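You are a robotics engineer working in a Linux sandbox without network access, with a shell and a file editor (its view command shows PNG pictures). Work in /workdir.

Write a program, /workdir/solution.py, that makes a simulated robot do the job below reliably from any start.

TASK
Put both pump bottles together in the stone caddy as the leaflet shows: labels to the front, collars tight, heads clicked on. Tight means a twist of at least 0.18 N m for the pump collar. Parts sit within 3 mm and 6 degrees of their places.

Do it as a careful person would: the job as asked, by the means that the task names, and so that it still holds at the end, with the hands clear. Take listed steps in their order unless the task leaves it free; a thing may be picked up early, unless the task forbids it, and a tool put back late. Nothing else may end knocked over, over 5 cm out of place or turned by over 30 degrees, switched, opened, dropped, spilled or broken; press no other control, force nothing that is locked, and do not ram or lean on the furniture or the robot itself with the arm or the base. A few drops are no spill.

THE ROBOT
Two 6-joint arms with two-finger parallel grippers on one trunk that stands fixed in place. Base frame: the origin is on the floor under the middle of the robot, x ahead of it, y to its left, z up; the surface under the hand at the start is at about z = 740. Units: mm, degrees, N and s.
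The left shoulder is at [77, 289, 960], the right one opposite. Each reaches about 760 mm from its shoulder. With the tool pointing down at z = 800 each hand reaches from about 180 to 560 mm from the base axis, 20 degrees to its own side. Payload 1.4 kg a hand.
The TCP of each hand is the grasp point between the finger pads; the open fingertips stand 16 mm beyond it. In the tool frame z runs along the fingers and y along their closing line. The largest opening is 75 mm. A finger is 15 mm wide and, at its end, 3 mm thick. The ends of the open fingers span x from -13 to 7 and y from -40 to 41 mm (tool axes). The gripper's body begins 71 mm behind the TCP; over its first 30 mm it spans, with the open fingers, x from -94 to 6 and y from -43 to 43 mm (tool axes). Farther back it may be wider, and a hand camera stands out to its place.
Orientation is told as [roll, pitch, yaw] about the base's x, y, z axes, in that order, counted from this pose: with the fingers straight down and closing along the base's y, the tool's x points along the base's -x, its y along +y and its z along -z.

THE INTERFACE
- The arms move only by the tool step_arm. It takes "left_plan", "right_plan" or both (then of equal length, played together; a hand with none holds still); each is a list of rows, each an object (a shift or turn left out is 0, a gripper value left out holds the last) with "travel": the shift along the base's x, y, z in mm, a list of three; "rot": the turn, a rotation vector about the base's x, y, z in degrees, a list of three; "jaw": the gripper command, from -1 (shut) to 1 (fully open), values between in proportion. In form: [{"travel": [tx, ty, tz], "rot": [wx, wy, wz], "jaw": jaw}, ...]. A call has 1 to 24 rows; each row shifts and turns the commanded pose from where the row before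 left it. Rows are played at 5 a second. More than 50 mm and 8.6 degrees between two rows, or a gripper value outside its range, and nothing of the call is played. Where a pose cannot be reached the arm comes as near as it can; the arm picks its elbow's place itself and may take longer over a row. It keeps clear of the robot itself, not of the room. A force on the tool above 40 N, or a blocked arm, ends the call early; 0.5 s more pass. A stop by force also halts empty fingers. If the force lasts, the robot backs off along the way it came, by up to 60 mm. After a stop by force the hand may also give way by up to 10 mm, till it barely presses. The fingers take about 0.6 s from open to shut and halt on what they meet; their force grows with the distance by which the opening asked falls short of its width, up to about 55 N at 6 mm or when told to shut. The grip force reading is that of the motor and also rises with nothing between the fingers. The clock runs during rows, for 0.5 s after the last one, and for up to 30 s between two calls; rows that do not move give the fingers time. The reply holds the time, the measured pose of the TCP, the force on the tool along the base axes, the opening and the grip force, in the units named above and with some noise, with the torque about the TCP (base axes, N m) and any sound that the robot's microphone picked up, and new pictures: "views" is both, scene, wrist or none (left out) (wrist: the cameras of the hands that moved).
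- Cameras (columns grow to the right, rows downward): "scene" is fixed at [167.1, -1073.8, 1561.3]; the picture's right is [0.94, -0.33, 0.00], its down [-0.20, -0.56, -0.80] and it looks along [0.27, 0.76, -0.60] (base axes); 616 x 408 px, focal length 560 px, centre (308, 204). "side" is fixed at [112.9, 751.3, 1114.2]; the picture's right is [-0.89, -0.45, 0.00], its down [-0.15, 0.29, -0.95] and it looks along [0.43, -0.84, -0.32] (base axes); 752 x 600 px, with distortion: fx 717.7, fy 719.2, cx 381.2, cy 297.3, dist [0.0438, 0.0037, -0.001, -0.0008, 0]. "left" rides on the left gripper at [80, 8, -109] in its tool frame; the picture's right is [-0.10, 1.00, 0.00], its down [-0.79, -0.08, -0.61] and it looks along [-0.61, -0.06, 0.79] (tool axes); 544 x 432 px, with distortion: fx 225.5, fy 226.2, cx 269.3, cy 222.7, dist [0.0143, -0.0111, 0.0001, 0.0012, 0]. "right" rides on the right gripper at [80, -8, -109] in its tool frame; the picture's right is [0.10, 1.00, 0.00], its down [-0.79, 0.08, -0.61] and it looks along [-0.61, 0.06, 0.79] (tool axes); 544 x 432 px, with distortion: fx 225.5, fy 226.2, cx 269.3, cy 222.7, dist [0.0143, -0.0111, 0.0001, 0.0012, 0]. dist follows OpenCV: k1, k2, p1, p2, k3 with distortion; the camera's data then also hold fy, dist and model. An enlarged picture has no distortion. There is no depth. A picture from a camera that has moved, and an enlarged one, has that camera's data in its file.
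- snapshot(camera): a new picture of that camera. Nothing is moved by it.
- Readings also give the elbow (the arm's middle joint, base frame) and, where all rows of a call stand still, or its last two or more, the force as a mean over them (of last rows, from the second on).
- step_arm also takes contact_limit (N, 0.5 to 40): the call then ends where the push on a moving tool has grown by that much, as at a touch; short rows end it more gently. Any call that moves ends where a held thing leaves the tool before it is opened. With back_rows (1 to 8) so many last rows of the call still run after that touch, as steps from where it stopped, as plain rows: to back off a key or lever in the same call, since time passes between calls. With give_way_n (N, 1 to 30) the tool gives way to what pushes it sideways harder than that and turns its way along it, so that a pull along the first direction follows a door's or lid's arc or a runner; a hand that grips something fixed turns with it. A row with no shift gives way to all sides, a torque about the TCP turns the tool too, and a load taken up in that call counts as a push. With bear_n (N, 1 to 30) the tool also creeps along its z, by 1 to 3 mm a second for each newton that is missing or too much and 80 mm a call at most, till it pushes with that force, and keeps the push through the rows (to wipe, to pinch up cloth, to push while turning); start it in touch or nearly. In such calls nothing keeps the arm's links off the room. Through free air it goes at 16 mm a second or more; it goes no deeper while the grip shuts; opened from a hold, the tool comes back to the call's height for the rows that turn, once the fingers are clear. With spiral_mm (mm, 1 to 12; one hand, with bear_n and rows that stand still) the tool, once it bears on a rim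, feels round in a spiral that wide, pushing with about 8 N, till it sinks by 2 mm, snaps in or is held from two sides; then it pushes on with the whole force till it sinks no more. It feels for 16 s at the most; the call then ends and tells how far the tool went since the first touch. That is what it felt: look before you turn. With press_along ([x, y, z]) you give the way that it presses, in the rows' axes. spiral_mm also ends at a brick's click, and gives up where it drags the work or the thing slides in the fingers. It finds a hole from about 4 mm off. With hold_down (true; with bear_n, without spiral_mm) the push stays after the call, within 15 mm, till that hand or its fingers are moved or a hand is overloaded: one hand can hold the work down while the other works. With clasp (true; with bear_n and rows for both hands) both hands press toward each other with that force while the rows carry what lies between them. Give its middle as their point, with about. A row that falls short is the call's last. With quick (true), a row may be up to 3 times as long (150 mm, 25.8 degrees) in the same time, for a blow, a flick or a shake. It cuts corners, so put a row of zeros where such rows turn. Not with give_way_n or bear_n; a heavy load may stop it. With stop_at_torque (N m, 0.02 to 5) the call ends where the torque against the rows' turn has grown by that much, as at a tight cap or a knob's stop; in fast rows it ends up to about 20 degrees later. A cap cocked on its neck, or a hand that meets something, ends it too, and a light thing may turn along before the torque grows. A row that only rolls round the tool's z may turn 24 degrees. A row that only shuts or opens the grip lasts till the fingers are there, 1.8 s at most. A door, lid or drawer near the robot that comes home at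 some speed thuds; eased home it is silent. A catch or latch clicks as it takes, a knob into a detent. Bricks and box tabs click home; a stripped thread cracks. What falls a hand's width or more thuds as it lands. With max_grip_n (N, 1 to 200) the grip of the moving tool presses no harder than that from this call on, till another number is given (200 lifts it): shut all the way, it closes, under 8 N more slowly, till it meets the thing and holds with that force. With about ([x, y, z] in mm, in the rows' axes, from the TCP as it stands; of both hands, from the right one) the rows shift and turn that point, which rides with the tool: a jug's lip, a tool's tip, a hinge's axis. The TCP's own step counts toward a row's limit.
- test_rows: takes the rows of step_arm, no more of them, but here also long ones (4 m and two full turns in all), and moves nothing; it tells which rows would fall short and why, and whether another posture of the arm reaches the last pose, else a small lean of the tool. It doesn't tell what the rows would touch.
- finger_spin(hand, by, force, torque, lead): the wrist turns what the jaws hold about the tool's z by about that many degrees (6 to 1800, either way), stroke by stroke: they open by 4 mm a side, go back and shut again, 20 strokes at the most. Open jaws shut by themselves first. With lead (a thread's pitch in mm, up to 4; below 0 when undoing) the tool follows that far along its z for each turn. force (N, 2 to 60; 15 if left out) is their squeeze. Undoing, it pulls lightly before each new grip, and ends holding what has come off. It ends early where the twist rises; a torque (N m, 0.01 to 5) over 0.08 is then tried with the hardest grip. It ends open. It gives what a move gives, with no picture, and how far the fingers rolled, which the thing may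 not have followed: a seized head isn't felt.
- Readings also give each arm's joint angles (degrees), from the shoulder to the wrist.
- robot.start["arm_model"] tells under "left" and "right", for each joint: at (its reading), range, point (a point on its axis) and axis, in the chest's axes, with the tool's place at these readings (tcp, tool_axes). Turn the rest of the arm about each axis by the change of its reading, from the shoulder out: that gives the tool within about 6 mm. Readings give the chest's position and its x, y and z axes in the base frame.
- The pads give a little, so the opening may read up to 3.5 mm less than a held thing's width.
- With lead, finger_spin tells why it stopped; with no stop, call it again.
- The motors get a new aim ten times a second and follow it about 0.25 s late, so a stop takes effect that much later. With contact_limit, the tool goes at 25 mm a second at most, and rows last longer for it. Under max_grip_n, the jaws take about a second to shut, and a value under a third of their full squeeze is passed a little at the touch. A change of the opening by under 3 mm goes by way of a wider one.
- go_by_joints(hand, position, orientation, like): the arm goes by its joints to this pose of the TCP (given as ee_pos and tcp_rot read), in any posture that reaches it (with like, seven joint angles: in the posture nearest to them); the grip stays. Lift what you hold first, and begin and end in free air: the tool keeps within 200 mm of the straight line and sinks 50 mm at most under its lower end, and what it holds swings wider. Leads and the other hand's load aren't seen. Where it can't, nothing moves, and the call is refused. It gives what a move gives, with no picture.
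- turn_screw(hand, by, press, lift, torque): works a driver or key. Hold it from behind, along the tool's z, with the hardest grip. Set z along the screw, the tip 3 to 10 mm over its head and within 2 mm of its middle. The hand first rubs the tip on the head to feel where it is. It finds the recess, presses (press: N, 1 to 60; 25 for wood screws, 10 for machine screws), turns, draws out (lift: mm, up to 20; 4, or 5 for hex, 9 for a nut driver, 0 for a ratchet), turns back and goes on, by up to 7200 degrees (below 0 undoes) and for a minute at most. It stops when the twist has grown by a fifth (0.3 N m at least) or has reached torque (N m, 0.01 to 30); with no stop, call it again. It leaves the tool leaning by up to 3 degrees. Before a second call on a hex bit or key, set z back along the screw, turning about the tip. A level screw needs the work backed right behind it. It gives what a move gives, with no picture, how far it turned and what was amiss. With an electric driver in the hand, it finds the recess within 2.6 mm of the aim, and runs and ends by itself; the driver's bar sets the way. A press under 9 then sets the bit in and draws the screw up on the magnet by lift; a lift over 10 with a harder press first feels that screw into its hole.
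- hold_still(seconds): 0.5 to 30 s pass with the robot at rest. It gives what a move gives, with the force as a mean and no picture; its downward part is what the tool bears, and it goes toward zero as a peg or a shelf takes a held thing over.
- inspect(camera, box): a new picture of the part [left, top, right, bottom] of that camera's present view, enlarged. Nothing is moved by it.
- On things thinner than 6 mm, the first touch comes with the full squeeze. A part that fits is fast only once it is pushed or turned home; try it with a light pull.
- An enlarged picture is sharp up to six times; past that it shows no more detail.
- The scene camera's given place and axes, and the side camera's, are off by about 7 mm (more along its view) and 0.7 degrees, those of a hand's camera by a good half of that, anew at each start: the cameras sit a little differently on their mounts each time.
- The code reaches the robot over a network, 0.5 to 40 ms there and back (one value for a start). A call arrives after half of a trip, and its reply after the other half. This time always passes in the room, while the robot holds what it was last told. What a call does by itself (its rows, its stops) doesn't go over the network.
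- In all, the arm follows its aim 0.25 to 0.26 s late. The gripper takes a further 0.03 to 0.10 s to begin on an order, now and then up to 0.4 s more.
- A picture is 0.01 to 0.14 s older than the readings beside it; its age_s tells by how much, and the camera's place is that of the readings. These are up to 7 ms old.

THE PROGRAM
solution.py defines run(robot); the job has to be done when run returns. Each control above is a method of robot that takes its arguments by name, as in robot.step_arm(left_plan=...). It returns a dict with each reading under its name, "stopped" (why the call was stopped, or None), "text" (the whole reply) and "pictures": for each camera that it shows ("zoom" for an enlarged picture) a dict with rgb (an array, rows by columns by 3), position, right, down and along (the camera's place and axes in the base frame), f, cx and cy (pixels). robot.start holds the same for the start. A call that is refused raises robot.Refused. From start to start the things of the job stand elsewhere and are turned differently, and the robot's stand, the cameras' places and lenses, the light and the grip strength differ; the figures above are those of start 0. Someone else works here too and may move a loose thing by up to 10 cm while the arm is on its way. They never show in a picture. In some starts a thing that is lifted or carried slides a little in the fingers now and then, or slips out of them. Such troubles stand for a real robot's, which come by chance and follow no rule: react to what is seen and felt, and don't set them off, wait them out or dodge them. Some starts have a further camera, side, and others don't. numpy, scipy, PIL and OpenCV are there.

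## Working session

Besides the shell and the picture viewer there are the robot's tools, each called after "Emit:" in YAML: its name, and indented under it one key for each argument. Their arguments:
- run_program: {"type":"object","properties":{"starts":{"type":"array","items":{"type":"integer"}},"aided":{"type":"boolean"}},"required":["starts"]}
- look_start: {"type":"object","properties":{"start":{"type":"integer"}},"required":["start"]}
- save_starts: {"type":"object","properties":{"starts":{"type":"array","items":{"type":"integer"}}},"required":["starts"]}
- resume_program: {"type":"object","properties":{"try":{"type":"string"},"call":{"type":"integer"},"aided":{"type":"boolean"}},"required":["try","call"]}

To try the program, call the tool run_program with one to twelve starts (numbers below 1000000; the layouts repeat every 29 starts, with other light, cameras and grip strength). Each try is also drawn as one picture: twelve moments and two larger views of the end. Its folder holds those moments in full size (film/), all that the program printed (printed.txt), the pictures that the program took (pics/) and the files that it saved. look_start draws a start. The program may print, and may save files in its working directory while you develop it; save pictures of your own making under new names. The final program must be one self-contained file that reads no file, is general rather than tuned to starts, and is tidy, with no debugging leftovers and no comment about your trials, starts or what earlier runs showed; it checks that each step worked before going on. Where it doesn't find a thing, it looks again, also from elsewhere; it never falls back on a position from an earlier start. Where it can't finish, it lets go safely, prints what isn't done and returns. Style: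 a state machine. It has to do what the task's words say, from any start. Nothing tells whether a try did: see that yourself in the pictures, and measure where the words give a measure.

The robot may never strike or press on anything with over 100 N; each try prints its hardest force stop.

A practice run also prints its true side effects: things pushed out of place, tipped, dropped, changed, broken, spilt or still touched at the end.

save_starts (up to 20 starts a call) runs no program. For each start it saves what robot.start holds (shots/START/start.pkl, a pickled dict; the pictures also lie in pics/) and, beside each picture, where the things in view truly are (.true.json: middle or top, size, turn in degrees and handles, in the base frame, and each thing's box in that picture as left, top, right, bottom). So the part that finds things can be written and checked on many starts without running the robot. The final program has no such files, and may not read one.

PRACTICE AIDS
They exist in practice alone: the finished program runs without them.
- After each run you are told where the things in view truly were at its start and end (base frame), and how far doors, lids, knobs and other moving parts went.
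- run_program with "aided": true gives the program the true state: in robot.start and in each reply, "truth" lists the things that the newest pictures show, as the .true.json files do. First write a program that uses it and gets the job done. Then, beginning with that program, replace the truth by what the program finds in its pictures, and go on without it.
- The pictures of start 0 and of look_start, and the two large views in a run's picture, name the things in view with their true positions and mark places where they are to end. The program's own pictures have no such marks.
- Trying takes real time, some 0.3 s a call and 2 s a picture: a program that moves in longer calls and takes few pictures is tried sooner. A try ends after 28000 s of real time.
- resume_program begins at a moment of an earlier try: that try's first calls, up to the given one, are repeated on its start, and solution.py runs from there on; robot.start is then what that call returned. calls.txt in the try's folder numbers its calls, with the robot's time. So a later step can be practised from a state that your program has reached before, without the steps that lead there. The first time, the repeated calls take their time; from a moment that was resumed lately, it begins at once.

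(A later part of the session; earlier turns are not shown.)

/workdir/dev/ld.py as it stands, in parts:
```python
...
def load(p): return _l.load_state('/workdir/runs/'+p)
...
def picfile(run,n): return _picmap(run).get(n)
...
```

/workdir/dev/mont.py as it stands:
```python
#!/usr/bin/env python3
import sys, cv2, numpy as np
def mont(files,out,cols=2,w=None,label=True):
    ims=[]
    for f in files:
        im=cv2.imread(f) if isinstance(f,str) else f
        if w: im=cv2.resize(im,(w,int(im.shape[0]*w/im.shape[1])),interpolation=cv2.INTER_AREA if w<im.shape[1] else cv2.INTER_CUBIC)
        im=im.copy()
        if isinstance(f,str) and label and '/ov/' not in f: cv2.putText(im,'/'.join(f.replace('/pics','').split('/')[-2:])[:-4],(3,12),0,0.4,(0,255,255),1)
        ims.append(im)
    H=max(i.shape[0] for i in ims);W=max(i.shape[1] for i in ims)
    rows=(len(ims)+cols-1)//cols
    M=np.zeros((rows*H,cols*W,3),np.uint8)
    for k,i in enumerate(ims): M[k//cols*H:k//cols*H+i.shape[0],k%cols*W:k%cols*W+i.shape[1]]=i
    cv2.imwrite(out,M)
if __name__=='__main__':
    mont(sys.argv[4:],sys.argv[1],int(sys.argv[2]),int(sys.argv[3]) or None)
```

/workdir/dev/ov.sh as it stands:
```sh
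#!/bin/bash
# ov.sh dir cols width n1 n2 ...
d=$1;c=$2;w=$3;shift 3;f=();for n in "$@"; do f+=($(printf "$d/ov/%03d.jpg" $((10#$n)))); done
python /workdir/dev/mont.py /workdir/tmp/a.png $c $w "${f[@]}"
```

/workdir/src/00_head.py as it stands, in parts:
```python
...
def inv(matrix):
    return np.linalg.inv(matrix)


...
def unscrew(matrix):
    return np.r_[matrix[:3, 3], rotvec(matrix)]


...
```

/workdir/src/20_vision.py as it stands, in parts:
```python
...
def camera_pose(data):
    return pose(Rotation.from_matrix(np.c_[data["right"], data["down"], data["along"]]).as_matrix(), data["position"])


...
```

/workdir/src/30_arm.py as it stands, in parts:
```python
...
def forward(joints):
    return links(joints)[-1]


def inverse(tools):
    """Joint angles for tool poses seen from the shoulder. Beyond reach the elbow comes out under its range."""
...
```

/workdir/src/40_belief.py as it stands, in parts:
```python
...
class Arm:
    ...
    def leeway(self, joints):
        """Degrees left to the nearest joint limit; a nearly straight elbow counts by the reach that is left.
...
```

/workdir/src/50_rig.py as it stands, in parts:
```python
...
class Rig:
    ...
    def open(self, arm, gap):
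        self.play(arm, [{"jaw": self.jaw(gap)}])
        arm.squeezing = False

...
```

```bash
cd /workdir; W=200 dev/R 030_start32 116 150 'fit.*caddy|MOVE|==' | head -24; W=200 dev/R 030_start34 376 384 'fit|==|rows' | tail -14;  dev/ov.sh runs/030_start32 3 520 57 66; cp tmp/a.png tmp/b.png
```

```text
[119 t96 c36] fit 68 left caddy m0.89 s0.60 x0 step [ 1.1 -0.4 0.5 -0.1 -0.2 -0.2] scale 2.3
[120 t96 c36] fit 69 scene caddy m1.00 s0.70 x1 step [-0.7 0.3 0.4 0.1 0.1 -0. ] scale 2.3
[121 t96 c36] fit 70 side caddy m1.00 s0.88 x0 step [ 3.4 -2. 2. -0. 0.1 0.1] scale 2.1
[129 t96 c38] == carry
[129 t96 c38] MOVE amber amber left hold 0 cost 0.18 final True lean 28.53 from [ 448. -118. 859.] to [ 449. -117.] pick [-46. 60. 32. 65. -1. -2.]
[129 t96 c38] == carry
[131 t99 c38] == insert
[133 t100 c38] fit 74 left caddy m0.88 s0.62 x1 step [ 0.6 -0.7 0.7 -0.1 -0.3 -0.1] scale 2.3
[136 t101 c38] fit 76 left caddy m0.95 s0.61 x1 step [ 0.2 0.1 0.4 -0.1 -0.1 -0.2] scale 2.4
[137 t101 c38] fit 78 scene caddy m1.00 s0.70 x0 step [-0.3 0.3 0.1 0.1 0.1 -0. ] scale 2.2
[138 t101 c39] fit 80 side caddy m0.99 s0.77 x0 step [ 4.2 -2.2 2.3 -0. 0. 0.1] scale 2.1
[144 t114 c39] == confirm
[147 t114 c39] fit 82 left caddy m0.96 s0.62 x0 step [ 0.3 -0.2 0.3 -0.2 -0.1 -0.2] scale 2.0
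[147 t114 c39] fit 83 scene caddy m0.99 s0.61 x0 step [ 0.2 0.1 0.3 0. 0.1 -0. ] scale 2.3
[147 t114 c39] fit 84 side caddy m1.00 s0.77 x0 step [ 3.6 -2.1 2. -0. 0. 0.1] scale 2.1
[147 t114 c39] == choose
[147 t114 c40] MOVE green green left hold 0 cost 0.34 final True lean 48.0 from [590. 194. 794.] to [ 431. -219.] pick [-4. 42. 88. 15. 30. 33.]
[147 t114 c40] == approach
[379 t428 c99] fit 345 scene collar m0.91 s0.91 x1 step [-1.1 -2.2 2.3 0.5 0.3 0.3] scale 3.3
[379 t428 c99] fit 346 side collar m0.88 s0.77 x1 step [ 0.3 2.9 1.1 -1.1 0.3 0.5] scale 4.2
[379 t428 c99] fit 347 right collar m0.96 s0.71 x0 step [ 0.1 -0.3 0.4 -0.5 -0.1 -0.2] scale 4.4
[379 t428 c99] fit 348 scene collar m0.98 s0.90 x1 step [-1.4 -2.6 2.3 0.3 0.3 -0.1] scale 3.3
[379 t428 c99] fit 349 side collar m0.86 s0.76 x1 step [-0.1 3.3 0.9 -0.1 0.2 -0.3] scale 4.2
[379 t428 c99] == choose
[379 t428 c99] == tighten
[380 t434 c99] right 20 rows [ 1.9 -1.1 -0.3] -> [ 570.8 -145.4 935.9] F [-5.1 -1. -0.2] T [0.01, -0.05, -0.02] gap 55.1 0.0 
[381 t434 c100] fit 350 right green m0.75 s0.33 x14 step [-0.4 -5.8 -2.2 -0.4 -0. -0.6] scale 3.8
[381 t434 c100] fit 351 right collar m0.32 s0.55 x0 step [ 0.1 0.1 -0.3 0. 0. 0.1] scale 3.9
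[382 t436 c100] right 4 rows [ -5.1 -2.3 -37.8] -> [ 564. -146.7 897. ] F [-7.9 0.8 -1.5] T [0.06, 0.0, 0.0] gap 55.1 0.1 
[383 t436 c100] fit 352 right green m0.08 s0.41 x1 step [ 0. -1.1 0.2 -0.1 0. 0.1] scale 3.3
[383 t436 c100] fit 353 right collar m0.48 s0.73 x16 step [ 3.3 -1.5 0.9 -0. 0.1 -0.1] scale 3.4
[383 t436 c100] == recover
```

View /workdir/tmp/b.png

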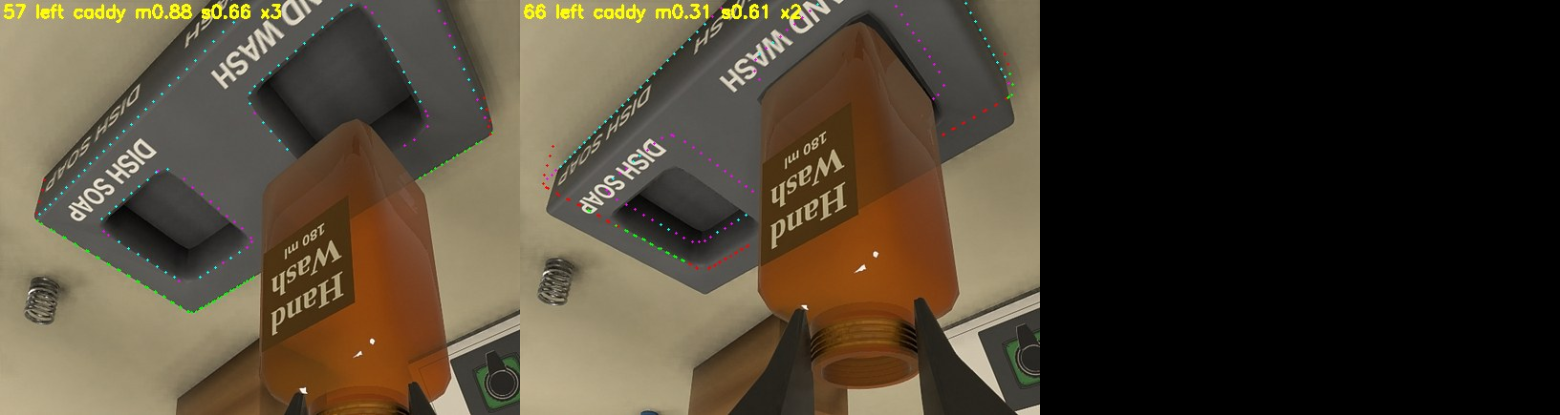

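```bash
cd /workdir; export OMP_NUM_THREADS=1 OPENBLAS_NUM_THREADS=1; cat > tmp/s.py <<'E'
from dev.ld import *
import json
for run,sts in (('030_start32',((94,'94_insert'),(98,'113_insert'),(113,'113_insert'),(115,'115_recover'),(119,'131_insert'),(131,'131_insert'),(133,'131_insert'))),('030_start34',((377,'379_tighten'),(381,'383_recover'),(383,'383_recover')))):
  for n,st in sts:
    job=load(f'{run}/st/{st}.pkl');a=job.arm
    d=json.load(open(picfile(run,n)+'.json'));read=camera_pose(d)@inv(a.mount);q=inverse(inv(a.shoulder)@read)
    print(n,q.round(1),a.linkage.offsets.round(1),unscrew(inv(a.shoulder@forward(q))@read).round(1),round(float(a.leeway(q)),1),d.get('age_s'))
E
python -m tmp.s; grep -E '^\[(11[0-4]|93|96|97|130|132) ' runs/030_start32/log.txt | grep rows | cut -c1-330;  dev/ov.sh runs/030_start34 4 400 347 350 351 353
```

```text
94 [-46.8  56.6  41.9  55.5  -3.5  -4. ] [ 0.   0.1 -0.9 -3.   0.3 -1.7] [-0. -0.  0. -0. -0. -0.] 14.6 0.078
98 [-46.7  58.1  34.6  61.6  -3.4  -4. ] [-0.2  0.6 -0.9 -3.   0.4 -2.1] [ 0.  0. -0. -0.  0. -0.] 7.5 0.096
113 [-45.9  62.   30.8  64.5  -0.6  -2.1] [-0.2  0.6 -0.9 -3.   0.4 -2.1] [-0.  0. -0. -0. -0.  0.] 4.7 0.096
115 [-45.9  58.3  39.5  58.6  -0.6  -1.7] [-0.2  0.6 -0.9 -3.   0.3 -2.1] [ 0.  0. -0. -0.  0. -0.] 12.0 0.094
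119 [-46.   59.8  31.9  64.7  -0.6  -1.7] [-0.2  0.6 -0.9 -3.   0.4 -2.1] [-0. -0.  0.  0.  0. -0.] 5.4 0.086
131 [-45.8  55.8  43.9  56.1  -0.5  -1.2] [-0.2  0.6 -0.9 -3.   0.4 -2.1] [-0.  0.  0.  0. -0. -0.] 16.9 0.074
133 [-46.   52.9  49.9  51.4  -0.4  -0.7] [-0.2  0.6 -0.9 -3.   0.4 -2.1] [-0. -0. -0. -0.  0.  0.] 24.7 0.089
377 [19.7 46.9 50.5 58.  17.  33.2] [ 0.1  1.6 -0.1 -2.1  0.2 -0.5] [-0. -0.  0. -0. -0.  0.] 25.5 0.047
381 [  6.8  63.5  22.9  82.4 -47.2 -71.9] [ 0.1  1.5  0.1 -2.2  0.1 -0.6] [-0. -0.  0. -0. -0.  0.] 0.6 0.041
383 [  6.7  55.4  47.7  65.5 -47.5 -71.6] [ 0.1  1.5  0.1 -2.2  0.1 -0.6] [ 0.  0.  0.  0. -0.  0.] 21.6 0.027
[93 t85 c33]     left 11 rows [ -92.6 -179.7   11.3]  -> [ 446.5 -101.1  892.9] F [-7.2  7.9 -1.7] T [-0.04, 0.02, -0.06] gap 30.7 52.7  left joints allow a turn about the tool's z of: [120.0, -110.0]
[96 t87 c33]     left 1 rows [0 0 0]  -> [ 446.3 -100.3  892.5] F [ 2.3 -1.7  0. ] T [0.02, -0.02, -0.01] gap 30.7 51.9  left joints allow a turn about the tool's z of: [120.0, -110.0]
[97 t88 c33]     left 3 rows [-0.1  0.5 19.7]  -> [446.6 -99.5 911.9] F [-3.9  4.2 -1.7] T [-0.04, 0.01, 0.01] gap 30.7 53.1  left joints allow a turn about the tool's z of: [120.0, -110.0]
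[112 t92 c36]     left 2 rows [ -0.1   3.8 -19.7]  -> [445.2 -96.9 893.9] F [-1.3  1.1  0.5] T [0.01, 0.0, 0.08] gap 30.7 51.9  left joints allow a turn about the tool's z of: [120.0, -120.0]
[114 t93 c36]     left 1 rows [-1.4  1.2 -3.8]  -> [444.  -95.9 888.6] F [-0.9 -0.1 -1.6] T [0.03, 0.01, 0.03] gap 30.7 52.4  left joints allow a turn about the tool's z of: [120.0, -120.0]
[130 t99 c38]     left 1 rows [  0.    1.7 -15.3]  -> [442.9 -92.7 889.4] F [-0.2 -1.2 -2.4] T [0.06, 0.07, 0.01] gap 30.7 51.8  left joints allow a turn about the tool's z of: [120.0, -120.0]
[132 t100 c38]     left 2 rows [-2.1  0.8 -2.1]  -> [441.1 -92.8 887.9] F [ 7.4 -7.   0.3] T [0.09, -0.03, 0.0] gap 30.7 52.9  left joints allow a turn about the tool's z of: [120.0, -120.0]
```

View /workdir/tmp/a.png

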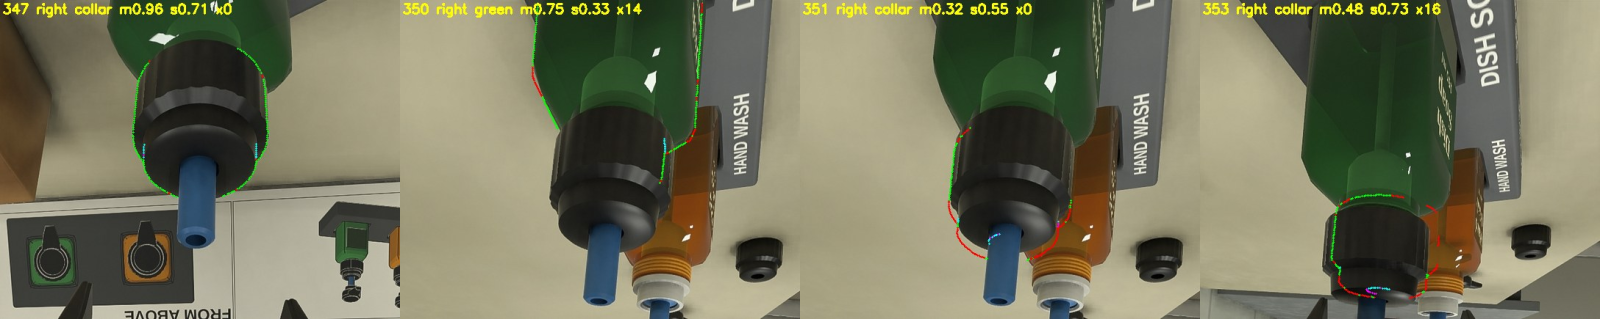

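```bash
cd /workdir; ls; wc -l src/*; ls runs | tail -15
```

```text
dev
exp
old
pics
runs
shots
solution.py
src
start0
tmp
   112 src/00_head.py
   239 src/10_shapes.py
   262 src/20_vision.py
    98 src/30_arm.py
   243 src/40_belief.py
   130 src/45_scene.py
   298 src/50_rig.py
   339 src/55_plan.py
   259 src/60_find.py
   539 src/70_job.py
  2519 total
029_start26
029_start27
029_start28
030_start29
030_start30
030_start31
030_start32
030_start33
030_start34
030_start36
030_start38
030_start39
030_start40
030_start49
030_start54
```

```bash
cd /workdir; cat src/70_job.py
```

```text
# ---------------------------------------------------------------------------- the job

STAND_WEIGHT = 5.0
THREAD_PITCH, THREAD_TURN, TIGHT_HEIGHT, TIGHT_TORQUE = 2.0, 1100.0, 96.0, 0.3
SURVEY_POSTURES = np.array([(-22.0, -25, 100, 84, 0, 0), (-12, 5, 70, 82, 0, 0)])
PATIENCE, SEARCHES = 40, 10


class Job:
    """The state machine. Each state is a method that returns the next one; a setback leads to recover.

    The stacks hold what is in place in each pocket, from the bottle up, and side names the one that is worked on.
    Fast are the collars found tight and the heads found clicked on and facing front. Patience runs out over the
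    attempts since the last step forward.
    """

    def __init__(self, robot):
        self.robot, self.scene = robot, Scene(robot.start)
        self.rig = Rig(robot, self.scene)
        self.eyes = Eyes(self.rig, self.scene)
        self.finder, self.planner = Finder(self.eyes), Planner(self.scene)
        self.stacks, self.fast, self.clicked = {side: [] for side in BOTTLES}, set(), set()
        self.views = list(itertools.product(self.scene.arms, SURVEY_POSTURES))
        self.arm, self.side, self.move, self.part = self.scene.arms[0], BOTTLES[0], None, None
        self.patience, self.searches, self.sought = PATIENCE, 0, None

    def run(self):
        state = self.begin
        while state:
            try:
                state = state()
            except (Setback, self.robot.Refused) as setback:
                print(f"Setback in {state.__name__}: {setback}.")
                self.patience -= 1
                self.planner.unrest += 0.5
                state = self.recover if self.patience > 0 else self.finish

    # ---- helpers

    @property
    def stack(self):
        return self.stacks[self.side]

    @property
    def socket(self):
        return self.stack[0] if self.stack else self.scene.pockets[self.side]

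    @property
    def front(self):
        """The heading in the socket that counts as the front: midway between those of the bottle and the caddy."""
        return -heading(self.socket.local[:3, X]) / 2

    @property
    def cameras(self):
        return [self.arm.camera] + self.scene.fixed_cameras

    def awaited(self, side):
        """The kind of part that comes next on this side."""
        return (side, *PUMP_PARTS, None)[len(self.stacks[side])]

    def host(self, thing):
        """What the part goes into or onto."""
        return [self.scene.pockets[self.side].parent, *self.stack][FITTINGS[thing.kind].host]

    def height(self, thing):
        return (inv(self.socket.pose) @ thing.pose)[2, 3]

    def askew(self, head):
        return abs(heading(head.local[:3, X]) - self.front)

    def advance(self):
        self.patience, self.planner.unrest = PATIENCE, 0.0

    def go(self, arm, joints, gap=None):
        self.arm = arm
        self.rig.drive(arm, self.planner.route(arm, joints, gap or arm.gap), 0.7 if arm.held else 1.0, gap)

    def travel(self, arm, joints, gap=None):
        """Takes the other arm out of the way, and this one to the posture."""
        other = self.scene.other(arm)
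        if abs(other.joints - other.rest).max() > 3:
            self.go(other, other.rest)
        self.go(arm, joints, gap)

    def lift(self):
        """Straight up, and with a part in the hand so far that it is out of any bottle below."""
        thing, height = self.arm.held, HOVER
        for pocket in self.scene.pockets.values() if thing and thing.kind in FITTINGS else ():
            x, y, z = apply(inv(pocket.pose) @ self.arm.tool.pose, PAD)
            if math.hypot(x, y) < 40:
                height = max(HOVER / 2, FITTINGS[thing.kind].clear + self.move.hold.height + 18 - z)
        self.rig.rise(self.arm, height)

    def release(self):
        """Lets go, and takes the fingers off the thing."""
        arm, hold = self.arm, self.move.hold
        self.rig.open(arm, hold.width + 0.85 * hold.room)
        self.part, arm.held = arm.held, None
        self.part.attach(None)
        self.rig.rise(arm, HOVER + 30 * (self.part.kind == "collar"))

    def sees(self, thing):
        """Whether the hand's camera sees the thing in its place; if it cannot tell, it looks from nearby."""
        arm, posture = self.arm, self.arm.joints
        seen = self.eyes.look(arm.camera, thing)[0]
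        if seen is None:
            self.go(arm, self.planner.peek(arm, thing.middle))
            seen = self.eyes.look(arm.camera, thing)[0]
            if seen:
                self.go(arm, posture)
        return seen

    def lose(self, thing, reason):
        """Forgets a thing that is not where it should be."""
        for arm in self.scene.arms:
            arm.held = None if arm.held is thing else arm.held
        for stack in self.stacks.values():
            stack[:] = [part for part in stack if part is not thing]
        thing.attach(None)
        thing.trust, self.finder.unseen[:] = 0, 1
        return Setback(f"the {thing.kind} {reason}")

    # ---- looking round

    def begin(self):
        """Clears the view of the fixed cameras, and finds what they show."""
        for arm in self.scene.arms:
            self.eyes.find_fingers(arm, Picture(arm.camera, self.robot.start["pictures"][arm.name]))
            self.rig.drive(arm, [arm.rest])
        pictures = [self.rig.picture(camera) for camera in self.scene.fixed_cameras]
        for picture in pictures:
            self.finder.place_leaflet(picture)
        for picture in pictures:
            self.finder.scan(picture)
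        return self.survey

    def survey(self):
        """Looks down at one more part of the table."""
        arm, posture = self.views.pop(0)
        self.travel(arm, posture * (SIDE[arm.name], 1, 1, 1, 1, 1))
        picture = self.rig.picture(arm.camera)
        self.finder.scan(picture)
        self.finder.place_leaflet(picture)
        return self.take_stock

    def take_stock(self):
        """Goes on looking till the whole kit is found, or what is missing has been sought for long enough."""
        if self.views:
            return self.survey
        self.patience -= 1
        if self.patience <= 0:
            return self.finish
        if self.scene.missing() != self.sought:
            self.sought, self.searches = self.scene.missing(), 0
        if (self.sought and self.searches < SEARCHES) or "caddy" in self.sought or self.scene.unread():
            return self.search
        if not self.planner.table:
            places = np.array([thing.middle[:2] for thing in self.scene.known(*LOOKS) if thing.trust > 1])
            self.planner.table = places.min(0) - (0, 60), places.max(0)
        return self.choose

    def search(self):
        """Looks from a new place: at a face that may be lettered, or for a thing that is missing."""
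        self.searches += 1
        if self.searches % 5 == 4:
            return self.peer
        unread = next(iter(self.scene.unread()), None)
        if unread:
            lettering, placed = LETTERING[unread.kind], unread.pose @ spin(Z, self.planner.random.choice(unread.fronts))
            target, normal = apply(placed, lettering.points.mean((0, 1))), placed[:3, :3] @ lettering.normal
        else:
            target, normal = self.finder.likeliest(self.scene.lost(*self.sought)), UP
        self.travel(*self.planner.viewpoint(target, normal), FULL_GAP)
        self.finder.scan(self.rig.picture(self.arm.camera))
        return self.take_stock

    def peer(self):
        """Looks whether a missing part has got into a place that awaits it.

        A spring cannot be seen there; one that was lost right over it counts as inside till the piston tells.
        """
        for side in BOTTLES:
            self.side, kind = side, self.awaited(side)
            over = any(norm((thing.middle - self.socket.pose[:3, 3])[:2]) < 20 for thing in self.scene.lost(kind))
            if kind in self.sought and (kind != "spring" or (over and self.searches > 5)):
                self.part = self.scene.enlist(kind)
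                self.part.local = self.socket.pose
                self.look_at_socket(kind)
                if self.is_in_socket(self.part):
                    self.part.trust = FULL_TRUST
                    return self.confirm
                self.part.attach(None)
        return self.take_stock

    def look_at_socket(self, kind):
        target = apply(self.socket.pose, [0, 0, FITTINGS[kind].release + BLOCKS[kind][-1].top])
        self.travel(*self.planner.viewpoint(target), FULL_GAP)

    # ---- deciding

    def choose(self):
        """Makes fast what is in place, fetches what the bottles would be in the way of, and then takes the next part."""
        for side, stack in self.stacks.items():
            if stack and stack[-1].kind in ("collar", "head") and stack[-1] not in self.fast:
                self.side = side
                return self.tighten if stack[-1].kind == "collar" else self.start(cheapest(
                    self.planner.fitting(stack[-1], picks, self.socket.pose) for picks in self.planner.all_picks(stack[-1])))
        level = min(map(len, self.stacks.values()))
        sides = sorted((side for side in BOTTLES if len(self.stacks[side]) == level),
                       key=lambda side: -self.scene.pockets[side].pose[0, 3])
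        self.side, done = sides[0], level > len(PUMP_PARTS)
        move = cheapest(self.planner.plan(thing, self.socket.pose, thing.kind == self.awaited(self.side))
                        for thing in self.scene.loose(*PUMP_PARTS)
                        if level <= PUMP_PARTS.index(thing.kind) + 1 and self.planner.is_awkward(thing))
        stand, home = self.scene.best("stand"), self.scene.stand_goal()
        if not move and home is not None and (done or self.patience == PATIENCE - 1):
            move = cheapest(self.planner.putting(stand, picks, home) for picks in self.planner.all_picks(stand))
        if move or done:
            return self.start(move) if move else self.review
        options = [(np.inf, self.side, None)]
        for side in sides:
            self.side = side
            moves = [self.planner.plan(thing, self.socket.pose, True) for thing in self.scene.loose(self.awaited(side))]
            options += [(move.cost + FULL_TRUST - move.thing.trust, side, move) for move in moves if move]
            if any(cost < EASY for cost, _, _ in options):
                break
        _, self.side, move = min(options, key=lambda option: option[0])
        return self.start(move)

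    def start(self, move):
        self.move = move
        return self.approach if move else self.search

    # ---- taking and putting

    def approach(self):
        """Takes the open fingers round the thing, looking at it on the way down."""
        _, arm, thing, hold, grip, _, _ = self.move
        planned, rocking = thing.middle, 2.5 * (thing.kind == "barrel")
        self.travel(arm, arm.joints_for(aloft(thing.pose @ grip, HOVER)), hold.width + hold.room)
        thing.unsettle((1.5, 1.5, 0, rocking, rocking, 1.5))
        if not self.sees(thing):
            raise self.lose(thing, "is not where it was")
        if norm(thing.middle - planned) > 12:
            return self.take_stock
        self.rig.glide(arm, aloft(thing.pose @ grip, HOVER - 12))
        if hold != HOLDS[thing.kind][0] or thing.kind == "stand":
            self.eyes.look(arm.camera, thing)
            self.rig.settle(arm, aloft(thing.pose @ grip, HOVER / 2))
        self.rig.glide(arm, aloft(thing.pose @ grip, 3))
        thing.unsettle((0.5, 0.5, 0, 0, 0, 0.5))
        if self.eyes.look(arm.camera, thing)[0] is False:
            raise self.lose(thing, "is not between the fingers")
        self.rig.settle(arm, thing.pose @ grip, tries=2)
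        return self.grasp

    def grasp(self):
        _, arm, thing, hold, _, _, _ = self.move
        self.rig.grip(arm, hold.force)
        if not (arm.gap > 3 if hold.rough else -4.5 < arm.gap - hold.width < 2.5):
            self.rig.open(arm, hold.width + hold.room)
            thing.unsettle((4, 4, 0, 0, 0, 6))
            raise Setback(f"the fingers did not close on the {thing.kind}")
        if thing.kind == "stand":
            self.rig.push(arm, arm.aim, STAND_WEIGHT, thing.middle)
            arm.aim = arm.joints
        arm.held, thing.trust = thing, FULL_TRUST
        thing.attach(arm.tool)
        axis = thing.local[:3, Z]
        thing.local = pose(swing(axis, axis * (1, hold.rough, 1)), PAD) @ shift(*-PAD) @ thing.local
        thing.loosen((0.7, 1.5, 0.7, 2, 3, 2), arm.tool.pose @ shift(*PAD))
        thing.loosen((0, 0, 0, 0, 0, 2.5))
        if thing in self.stack:
            self.eyes.find_held(arm)
            return self.press
        self.lift()
        self.eyes.find_held(arm)
        return self.carry

    def carry(self):
        """Takes the part over its goal; if it sits otherwise in the fingers than planned, the plan is made anew."""
        _, arm, thing, hold, grip, goal, final = self.move
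        gripped = shift(z=hold.height)
        if goal is None or norm(unscrew(inv(gripped) @ grip @ thing.local @ gripped)) > 7:
            self.patience -= 1
            move = self.planner.replan(self.move, self.socket.pose)
            if not move or self.patience <= 0:
                raise Setback(f"there is no place for the {thing.kind} in this grip")
            self.move = move
            return self.carry
        self.travel(arm, arm.joints_for(aloft(goal @ grip, FITTINGS[thing.kind].clear + 18 if final else HOVER)))
        before = thing.local
        if not self.eyes.find_held(arm) and final:
            self.move = self.move._replace(goal=None, final=False)
            return self.carry
        if norm(rotvec(inv(before) @ thing.local)) > 5:
            return self.carry
        return self.insert if final else self.set_down

    def set_down(self):
        _, arm, thing, _, _, goal, _ = self.move
        self.rig.settle(arm, aloft(goal @ inv(thing.local), 7), tries=2)
        thing.loosen((1, 0.2, 1, 0.3, 2, 0.3), arm.tool.pose @ shift(*PAD))
        self.eyes.look(arm.camera, thing)
        self.rig.glide(arm, shift(z=-0.8) @ goal @ inv(thing.local), 0.1, touching=True)
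        if thing.kind == "stand":
            self.rig.push(arm, arm.aim, -STAND_WEIGHT, thing.middle)
            arm.aim = arm.joints
        self.release()
        thing.put(None, resting(thing.kind, thing.settled()[1], thing.middle), (3, 3, 0.3, 0.3, 0.3, 4))
        if not self.sees(thing):
            raise self.lose(thing, "did not stay where it was put")
        return self.take_stock

    # ---- fitting

    def over_socket(self, height, offset=(0, 0)):
        """The tool pose that holds the part at this height, in line with the mouth of its host till it is in."""
        thing = self.arm.held
        host, back = self.host(thing), inv(self.socket.pose)
        mouth = apply(back @ host.pose, [0, 0, host.blocks[-1].top])[:2] * (host.kind != "caddy")
        mouth *= np.clip((height - FITTINGS[thing.kind].gate + 16) / 8, 0, 1)
        turn = self.front if thing.kind in FACING else heading((back @ self.move.goal)[:3, X])
        return self.socket.pose @ shift(*(mouth + offset), height) @ spin(Z, turn) @ inv(thing.local)

    def line_up(self, height, cameras):
        """Sees the part and its host in the same pictures, and holds the one over the other."""
        arm, thing = self.arm, self.arm.held
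        host = self.host(thing)
        others = [part for part in self.stack[:2] if part is not host]
        self.rig.glide(arm, self.over_socket(height + 3))
        thing.loosen((0.5, 0.1, 0.5, 0.3, 1, 0.3), arm.tool.pose @ shift(*PAD))
        verdicts = [self.eyes.look(camera, host, thing, *others[1:], also=others[:1]) for camera in cameras]
        for part, seen in zip((host, thing), zip(*verdicts)):
            if verdict(seen) is False:
                raise Setback(f"the {part.kind} is not seen where it should be")
        self.rig.settle(arm, self.over_socket(height))

    def circle_down(self, top, bottom, radius, count):
        """Lowers the part in so many rows, circling so that it finds its way in; it ends in the middle."""
        turns = np.arange(1, count + 1) * 2 * math.pi / 4.4
        offsets = radius * np.c_[np.cos(turns), np.sin(turns)] * (turns < turns[-1])[:, None]
        tools = [self.over_socket(*step) for step in zip(np.linspace(top, bottom, count + 1)[1:], offsets)]
        self.rig.trace(self.arm, tools, 2.5 * (self.arm.held.kind == "head"))

    def insert(self):
        """Lowers the part bit by bit; where it sits on a rim it is lifted, lined up again and circled more widely."""
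        thing = self.arm.held
        fitting = FITTINGS[thing.kind]
        self.scene.pockets[self.side].parent.unsettle((1, 1, 0, 0, 0, 0.5))
        self.line_up(fitting.clear + 12, self.cameras[:1])
        height, snags, stuck = fitting.gate + 3, 0, False
        self.line_up(height, self.cameras)
        while height > fitting.release:
            lower = max(height - (7.5 if stuck else 9), fitting.release)
            self.circle_down(height, lower, 0.5 + 0.6 * snags * stuck, 24 if stuck else 12)
            height, stuck = lower, self.height(thing) > lower + 3 or (thing.kind == "head" and not self.click())
            if stuck:
                height, snags = fitting.gate + 3 if thing.kind == "head" else self.height(thing) + 2.5, snags + 1
                if snags > 4:
                    raise Setback(f"the {thing.kind} does not go in")
                thing.loosen((0.5, 0.2, 0.5, 1.5, 2.5, 1.5), self.arm.tool.pose @ shift(*PAD))
                self.line_up(height, self.cameras[::-1])
        self.release()
        return self.confirm

    def click(self):
        """Pushes the held head straight down its stem, harder and harder; True once it is heard to snap on."""
        arm, head = self.arm, self.arm.held
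        self.rig.glide(arm, self.over_socket(self.height(head)), 0.3, touching=True)
        for force in range(4, 30, 3):
            if head in self.clicked or self.rig.snapped:
                break
            self.rig.push(arm, arm.joints_for(self.over_socket(self.height(head))), -force, head.pose[:3, 3])
        self.rig.drive(arm, [arm.joints_for(self.over_socket(self.height(head)))], 0.2, touching=True)
        if self.rig.snapped:
            self.clicked.add(head)
        return head in self.clicked

    def press(self):
        """Turns a head that is on its stem to the front, and clicks it on if it is not yet."""
        self.click()
        self.release()
        return self.confirm

    def is_in_socket(self, thing, heights=None):
        """Measures how the part sits; False if it is not seen. A spring in its place is hidden by the barrel."""
        fitting = FITTINGS[thing.kind]
        heights = heights or [*np.arange(fitting.seat, fitting.gate + 4, 4)] + [SUNK_HEIGHT] * (thing.kind == "piston")
        seen = self.eyes.gauge(self.cameras, thing, self.socket, heights, self.stack[:1] or [self.host(thing)])
        return bool(seen) or (thing.kind == "spring" and self.height(thing) < fitting.seat + 1)

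    def is_seated(self, thing):
        return (abs(self.height(thing) - FITTINGS[thing.kind].seat) < (8 if thing.kind == "head" else 4)
                and angle(thing.pose[:3, Z], self.socket.pose[:3, Z]) < 6)

    def confirm(self):
        """Sees whether the part has come to rest in its place; if it seems not, looks again from elsewhere."""
        thing = self.part
        if not (self.is_in_socket(thing) and self.is_seated(thing)):
            thing.attach(None)
            self.look_at_socket(thing.kind)
            if not self.is_in_socket(thing):
                raise self.lose(thing, "is not seen in its place")
        if thing not in self.stack:
            if not self.is_seated(thing):
                thing.attach(None)
                if thing.kind == "piston" and self.height(thing) < SUNK_HEIGHT + 5:
                    raise self.lose(self.stack[-1], "is not under its piston")
                raise Setback(f"the {thing.kind} does not sit right")
            self.stack.append(thing)
            self.advance()
        if thing.kind == "head" and self.askew(thing) < 3 and (
                thing in self.clicked or self.height(thing) < FITTINGS["head"].seat + 1.2):
            self.fast.add(thing)
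        return self.take_stock

    def twist(self, arc, at, degrees, torque, pace):
        """Turns the collar stroke by stroke along the arc of grips, from the one that the open hand is at.

        Returns the grip that the hand ends at, how far the collar turned, and whether the torque stopped it.
        """
        arm, hold, turned = self.arm, HOLDS["collar"][0], 0.0
        step = rotvec(arc[1] @ inv(arc[0]))[2]
        while True:
            falls = [shift(z=TIGHT_HEIGHT + 2.5 + THREAD_PITCH * step * index / 360) for index in range(len(arc))]
            postures = arm.joints_for(self.socket.pose @ falls @ arc)
            self.rig.drive(arm, postures[at::-1])
            self.rig.settle(arm, arm.tool_at(postures[0]), tries=2)
            self.rig.grip(arm, hold.force)
            if abs(arm.gap - hold.width) > 3:
                raise Setback("the fingers did not close on the collar")
            last = min(len(arc), 1 + math.ceil((degrees - turned) / abs(step)))
            stopped = self.rig.drive(arm, postures[1:last], pace, touching=True, stop_at_torque=torque)
            at = norm(postures - arm.joints, axis=1).argmin()
            turned += abs(step) * (at if stopped else last - 1)
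            self.rig.open(arm, hold.width + hold.room)
            if stopped or turned >= degrees - 1:
                return at, turned, "torque" in str(stopped)

    def tighten(self):
        """Screws the collar down till it holds the torque twice over; one that binds too high is undone again."""
        collar, hold = self.stack[-1], HOLDS["collar"][0]
        arm, arc, entries = self.planner.stroke(collar, self.socket.pose @ shift(z=TIGHT_HEIGHT + 2.5))

        def around(index, above):
            return self.socket.pose @ shift(z=TIGHT_HEIGHT + 2.5 + above) @ arc[index]

        self.travel(arm, arm.joints_for(around(entries[0], 70)), hold.width + hold.room)
        self.scene.pockets[self.side].parent.unsettle((1, 1, 0, 0, 0, 0.5))
        for above in (35, 0):
            if not verdict(self.eyes.look(arm.camera, self.socket, collar)):
                raise Setback("the collar is not seen where it should be")
            self.rig.glide(arm, around(entries[0], above))
        self.eyes.look(arm.camera, collar)
        at, turned, tight = entries[0], 0.0, False
        for _ in range(4):
            if not tight and turned < 1.4 * THREAD_TURN:
                at, more, stopped = self.twist(arc, at, 1.5 * THREAD_TURN - turned, TIGHT_TORQUE, 0.8)
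                at, last, tight = self.twist(arc, at, 24, TIGHT_TORQUE + 0.05, 0.2) if stopped else (at, 0, False)
                turned += more + last
        high = self.is_in_socket(collar, [TIGHT_HEIGHT, TIGHT_HEIGHT + 4]) and self.height(collar) > TIGHT_HEIGHT + 1.8
        if tight and high:
            at = len(arc) - 1 - self.twist(arc[::-1], len(arc) - 1 - at, turned + 120, 2 * TIGHT_TORQUE, 0.6)[0]
        way_out = entries[abs(entries - at).argmin()]
        self.rig.drive(arm, arm.joints_for(around(np.linspace(at, way_out, 1 + abs(at - way_out)).round().astype(int), 0)))
        self.rig.rise(arm, 70)
        if high or not tight:
            raise Setback("the collar did not come down tight")
        self.fast.add(collar)
        self.advance()
        return self.take_stock

    # ---- ending

    def recover(self):
        """Gets the hand clear, and takes stock of what it holds and of what lies where."""
        arm, caddy = self.arm, self.scene.best("caddy")
        self.rig.relax(arm)
        self.rig.play(arm, [{}])
        if arm.held and arm.gap < 1.8:
            self.lose(arm.held, "left the hand")
        if not arm.held and arm.squeezing:
            self.rig.open(arm, arm.gap + 12)
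        self.lift()
        if caddy:
            caddy.unsettle((3, 3, 0, 0, 0, 1.5))
            if verdict([self.eyes.look(camera, caddy)[0] for camera in self.cameras]) is False:
                caddy.unsettle((12, 12, 0, 0, 0, 5))
                caddy.trust *= bool(verdict([self.eyes.look(camera, caddy)[0] for camera in self.cameras]))
        for camera in self.cameras[::-1]:
            self.finder.scan(self.rig.picture(camera))
        if not arm.held:
            return self.take_stock
        ready = self.eyes.find_held(arm) and self.scene.best("caddy") and not self.scene.unread()
        self.move = self.move._replace(goal=None, final=self.move.final and ready and self.planner.unrest < 1.5)
        return self.carry

    def review(self):
        """A last look at both bottles, with the hands out of the way."""
        self.travel(self.arm, self.arm.rest, FULL_GAP)
        for side, (bottle, *_, head) in self.stacks.items():
            self.side = side
            head.unsettle((0.3, 0.3, 1, 0, 0, 2))
            seen = verdict([self.eyes.look(camera, head, bottle)[0] for camera in self.scene.fixed_cameras])
            if seen and self.askew(head) > 4.2:
                self.fast.remove(head)
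                return self.take_stock
        return self.finish

    def finish(self):
        """Puts down what is held, takes the hands away, and tells what is not done."""
        for arm in (self.arm, self.scene.other(self.arm)):
            with contextlib.suppress(Setback, self.robot.Refused):
                if arm.held:
                    self.let_go(arm)
            with contextlib.suppress(Setback, self.robot.Refused):
                self.go(arm, arm.rest)
        undone = [f"the {kind} is not in place on the {side} side" for side, stack in self.stacks.items()
                  for kind in ("bottle", *PUMP_PARTS)[len(stack):]]
        undone += [f"the {part.kind} of the {side} bottle is not fast" for side, stack in self.stacks.items()
                   for part in stack if part.kind in ("collar", "head") and part not in self.fast]
        if self.scene.stand_goal() is not None:
            undone.append("the stand is not back in its place")
        print("Not done: " + "; ".join(undone) + "." if undone else "Both pump bottles are put together.")

    def let_go(self, arm):
        """Lowers the held thing, over a free place if one can be reached, till it touches down."""
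        with contextlib.suppress(Setback):
            move = self.planner.replan(self.move._replace(goal=None, final=False), None)
            if move:
                self.travel(arm, arm.joints_for(aloft(move.goal @ move.grip, HOVER)))
        clearance = apply(arm.held.pose, arm.held.shape.points)[:, 2].min() - TABLE
        self.rig.glide(arm, shift(z=-clearance) @ arm.tool.pose, touching=True, contact_limit=20)
        self.release()


def run(robot):
    Job(robot).run()
```

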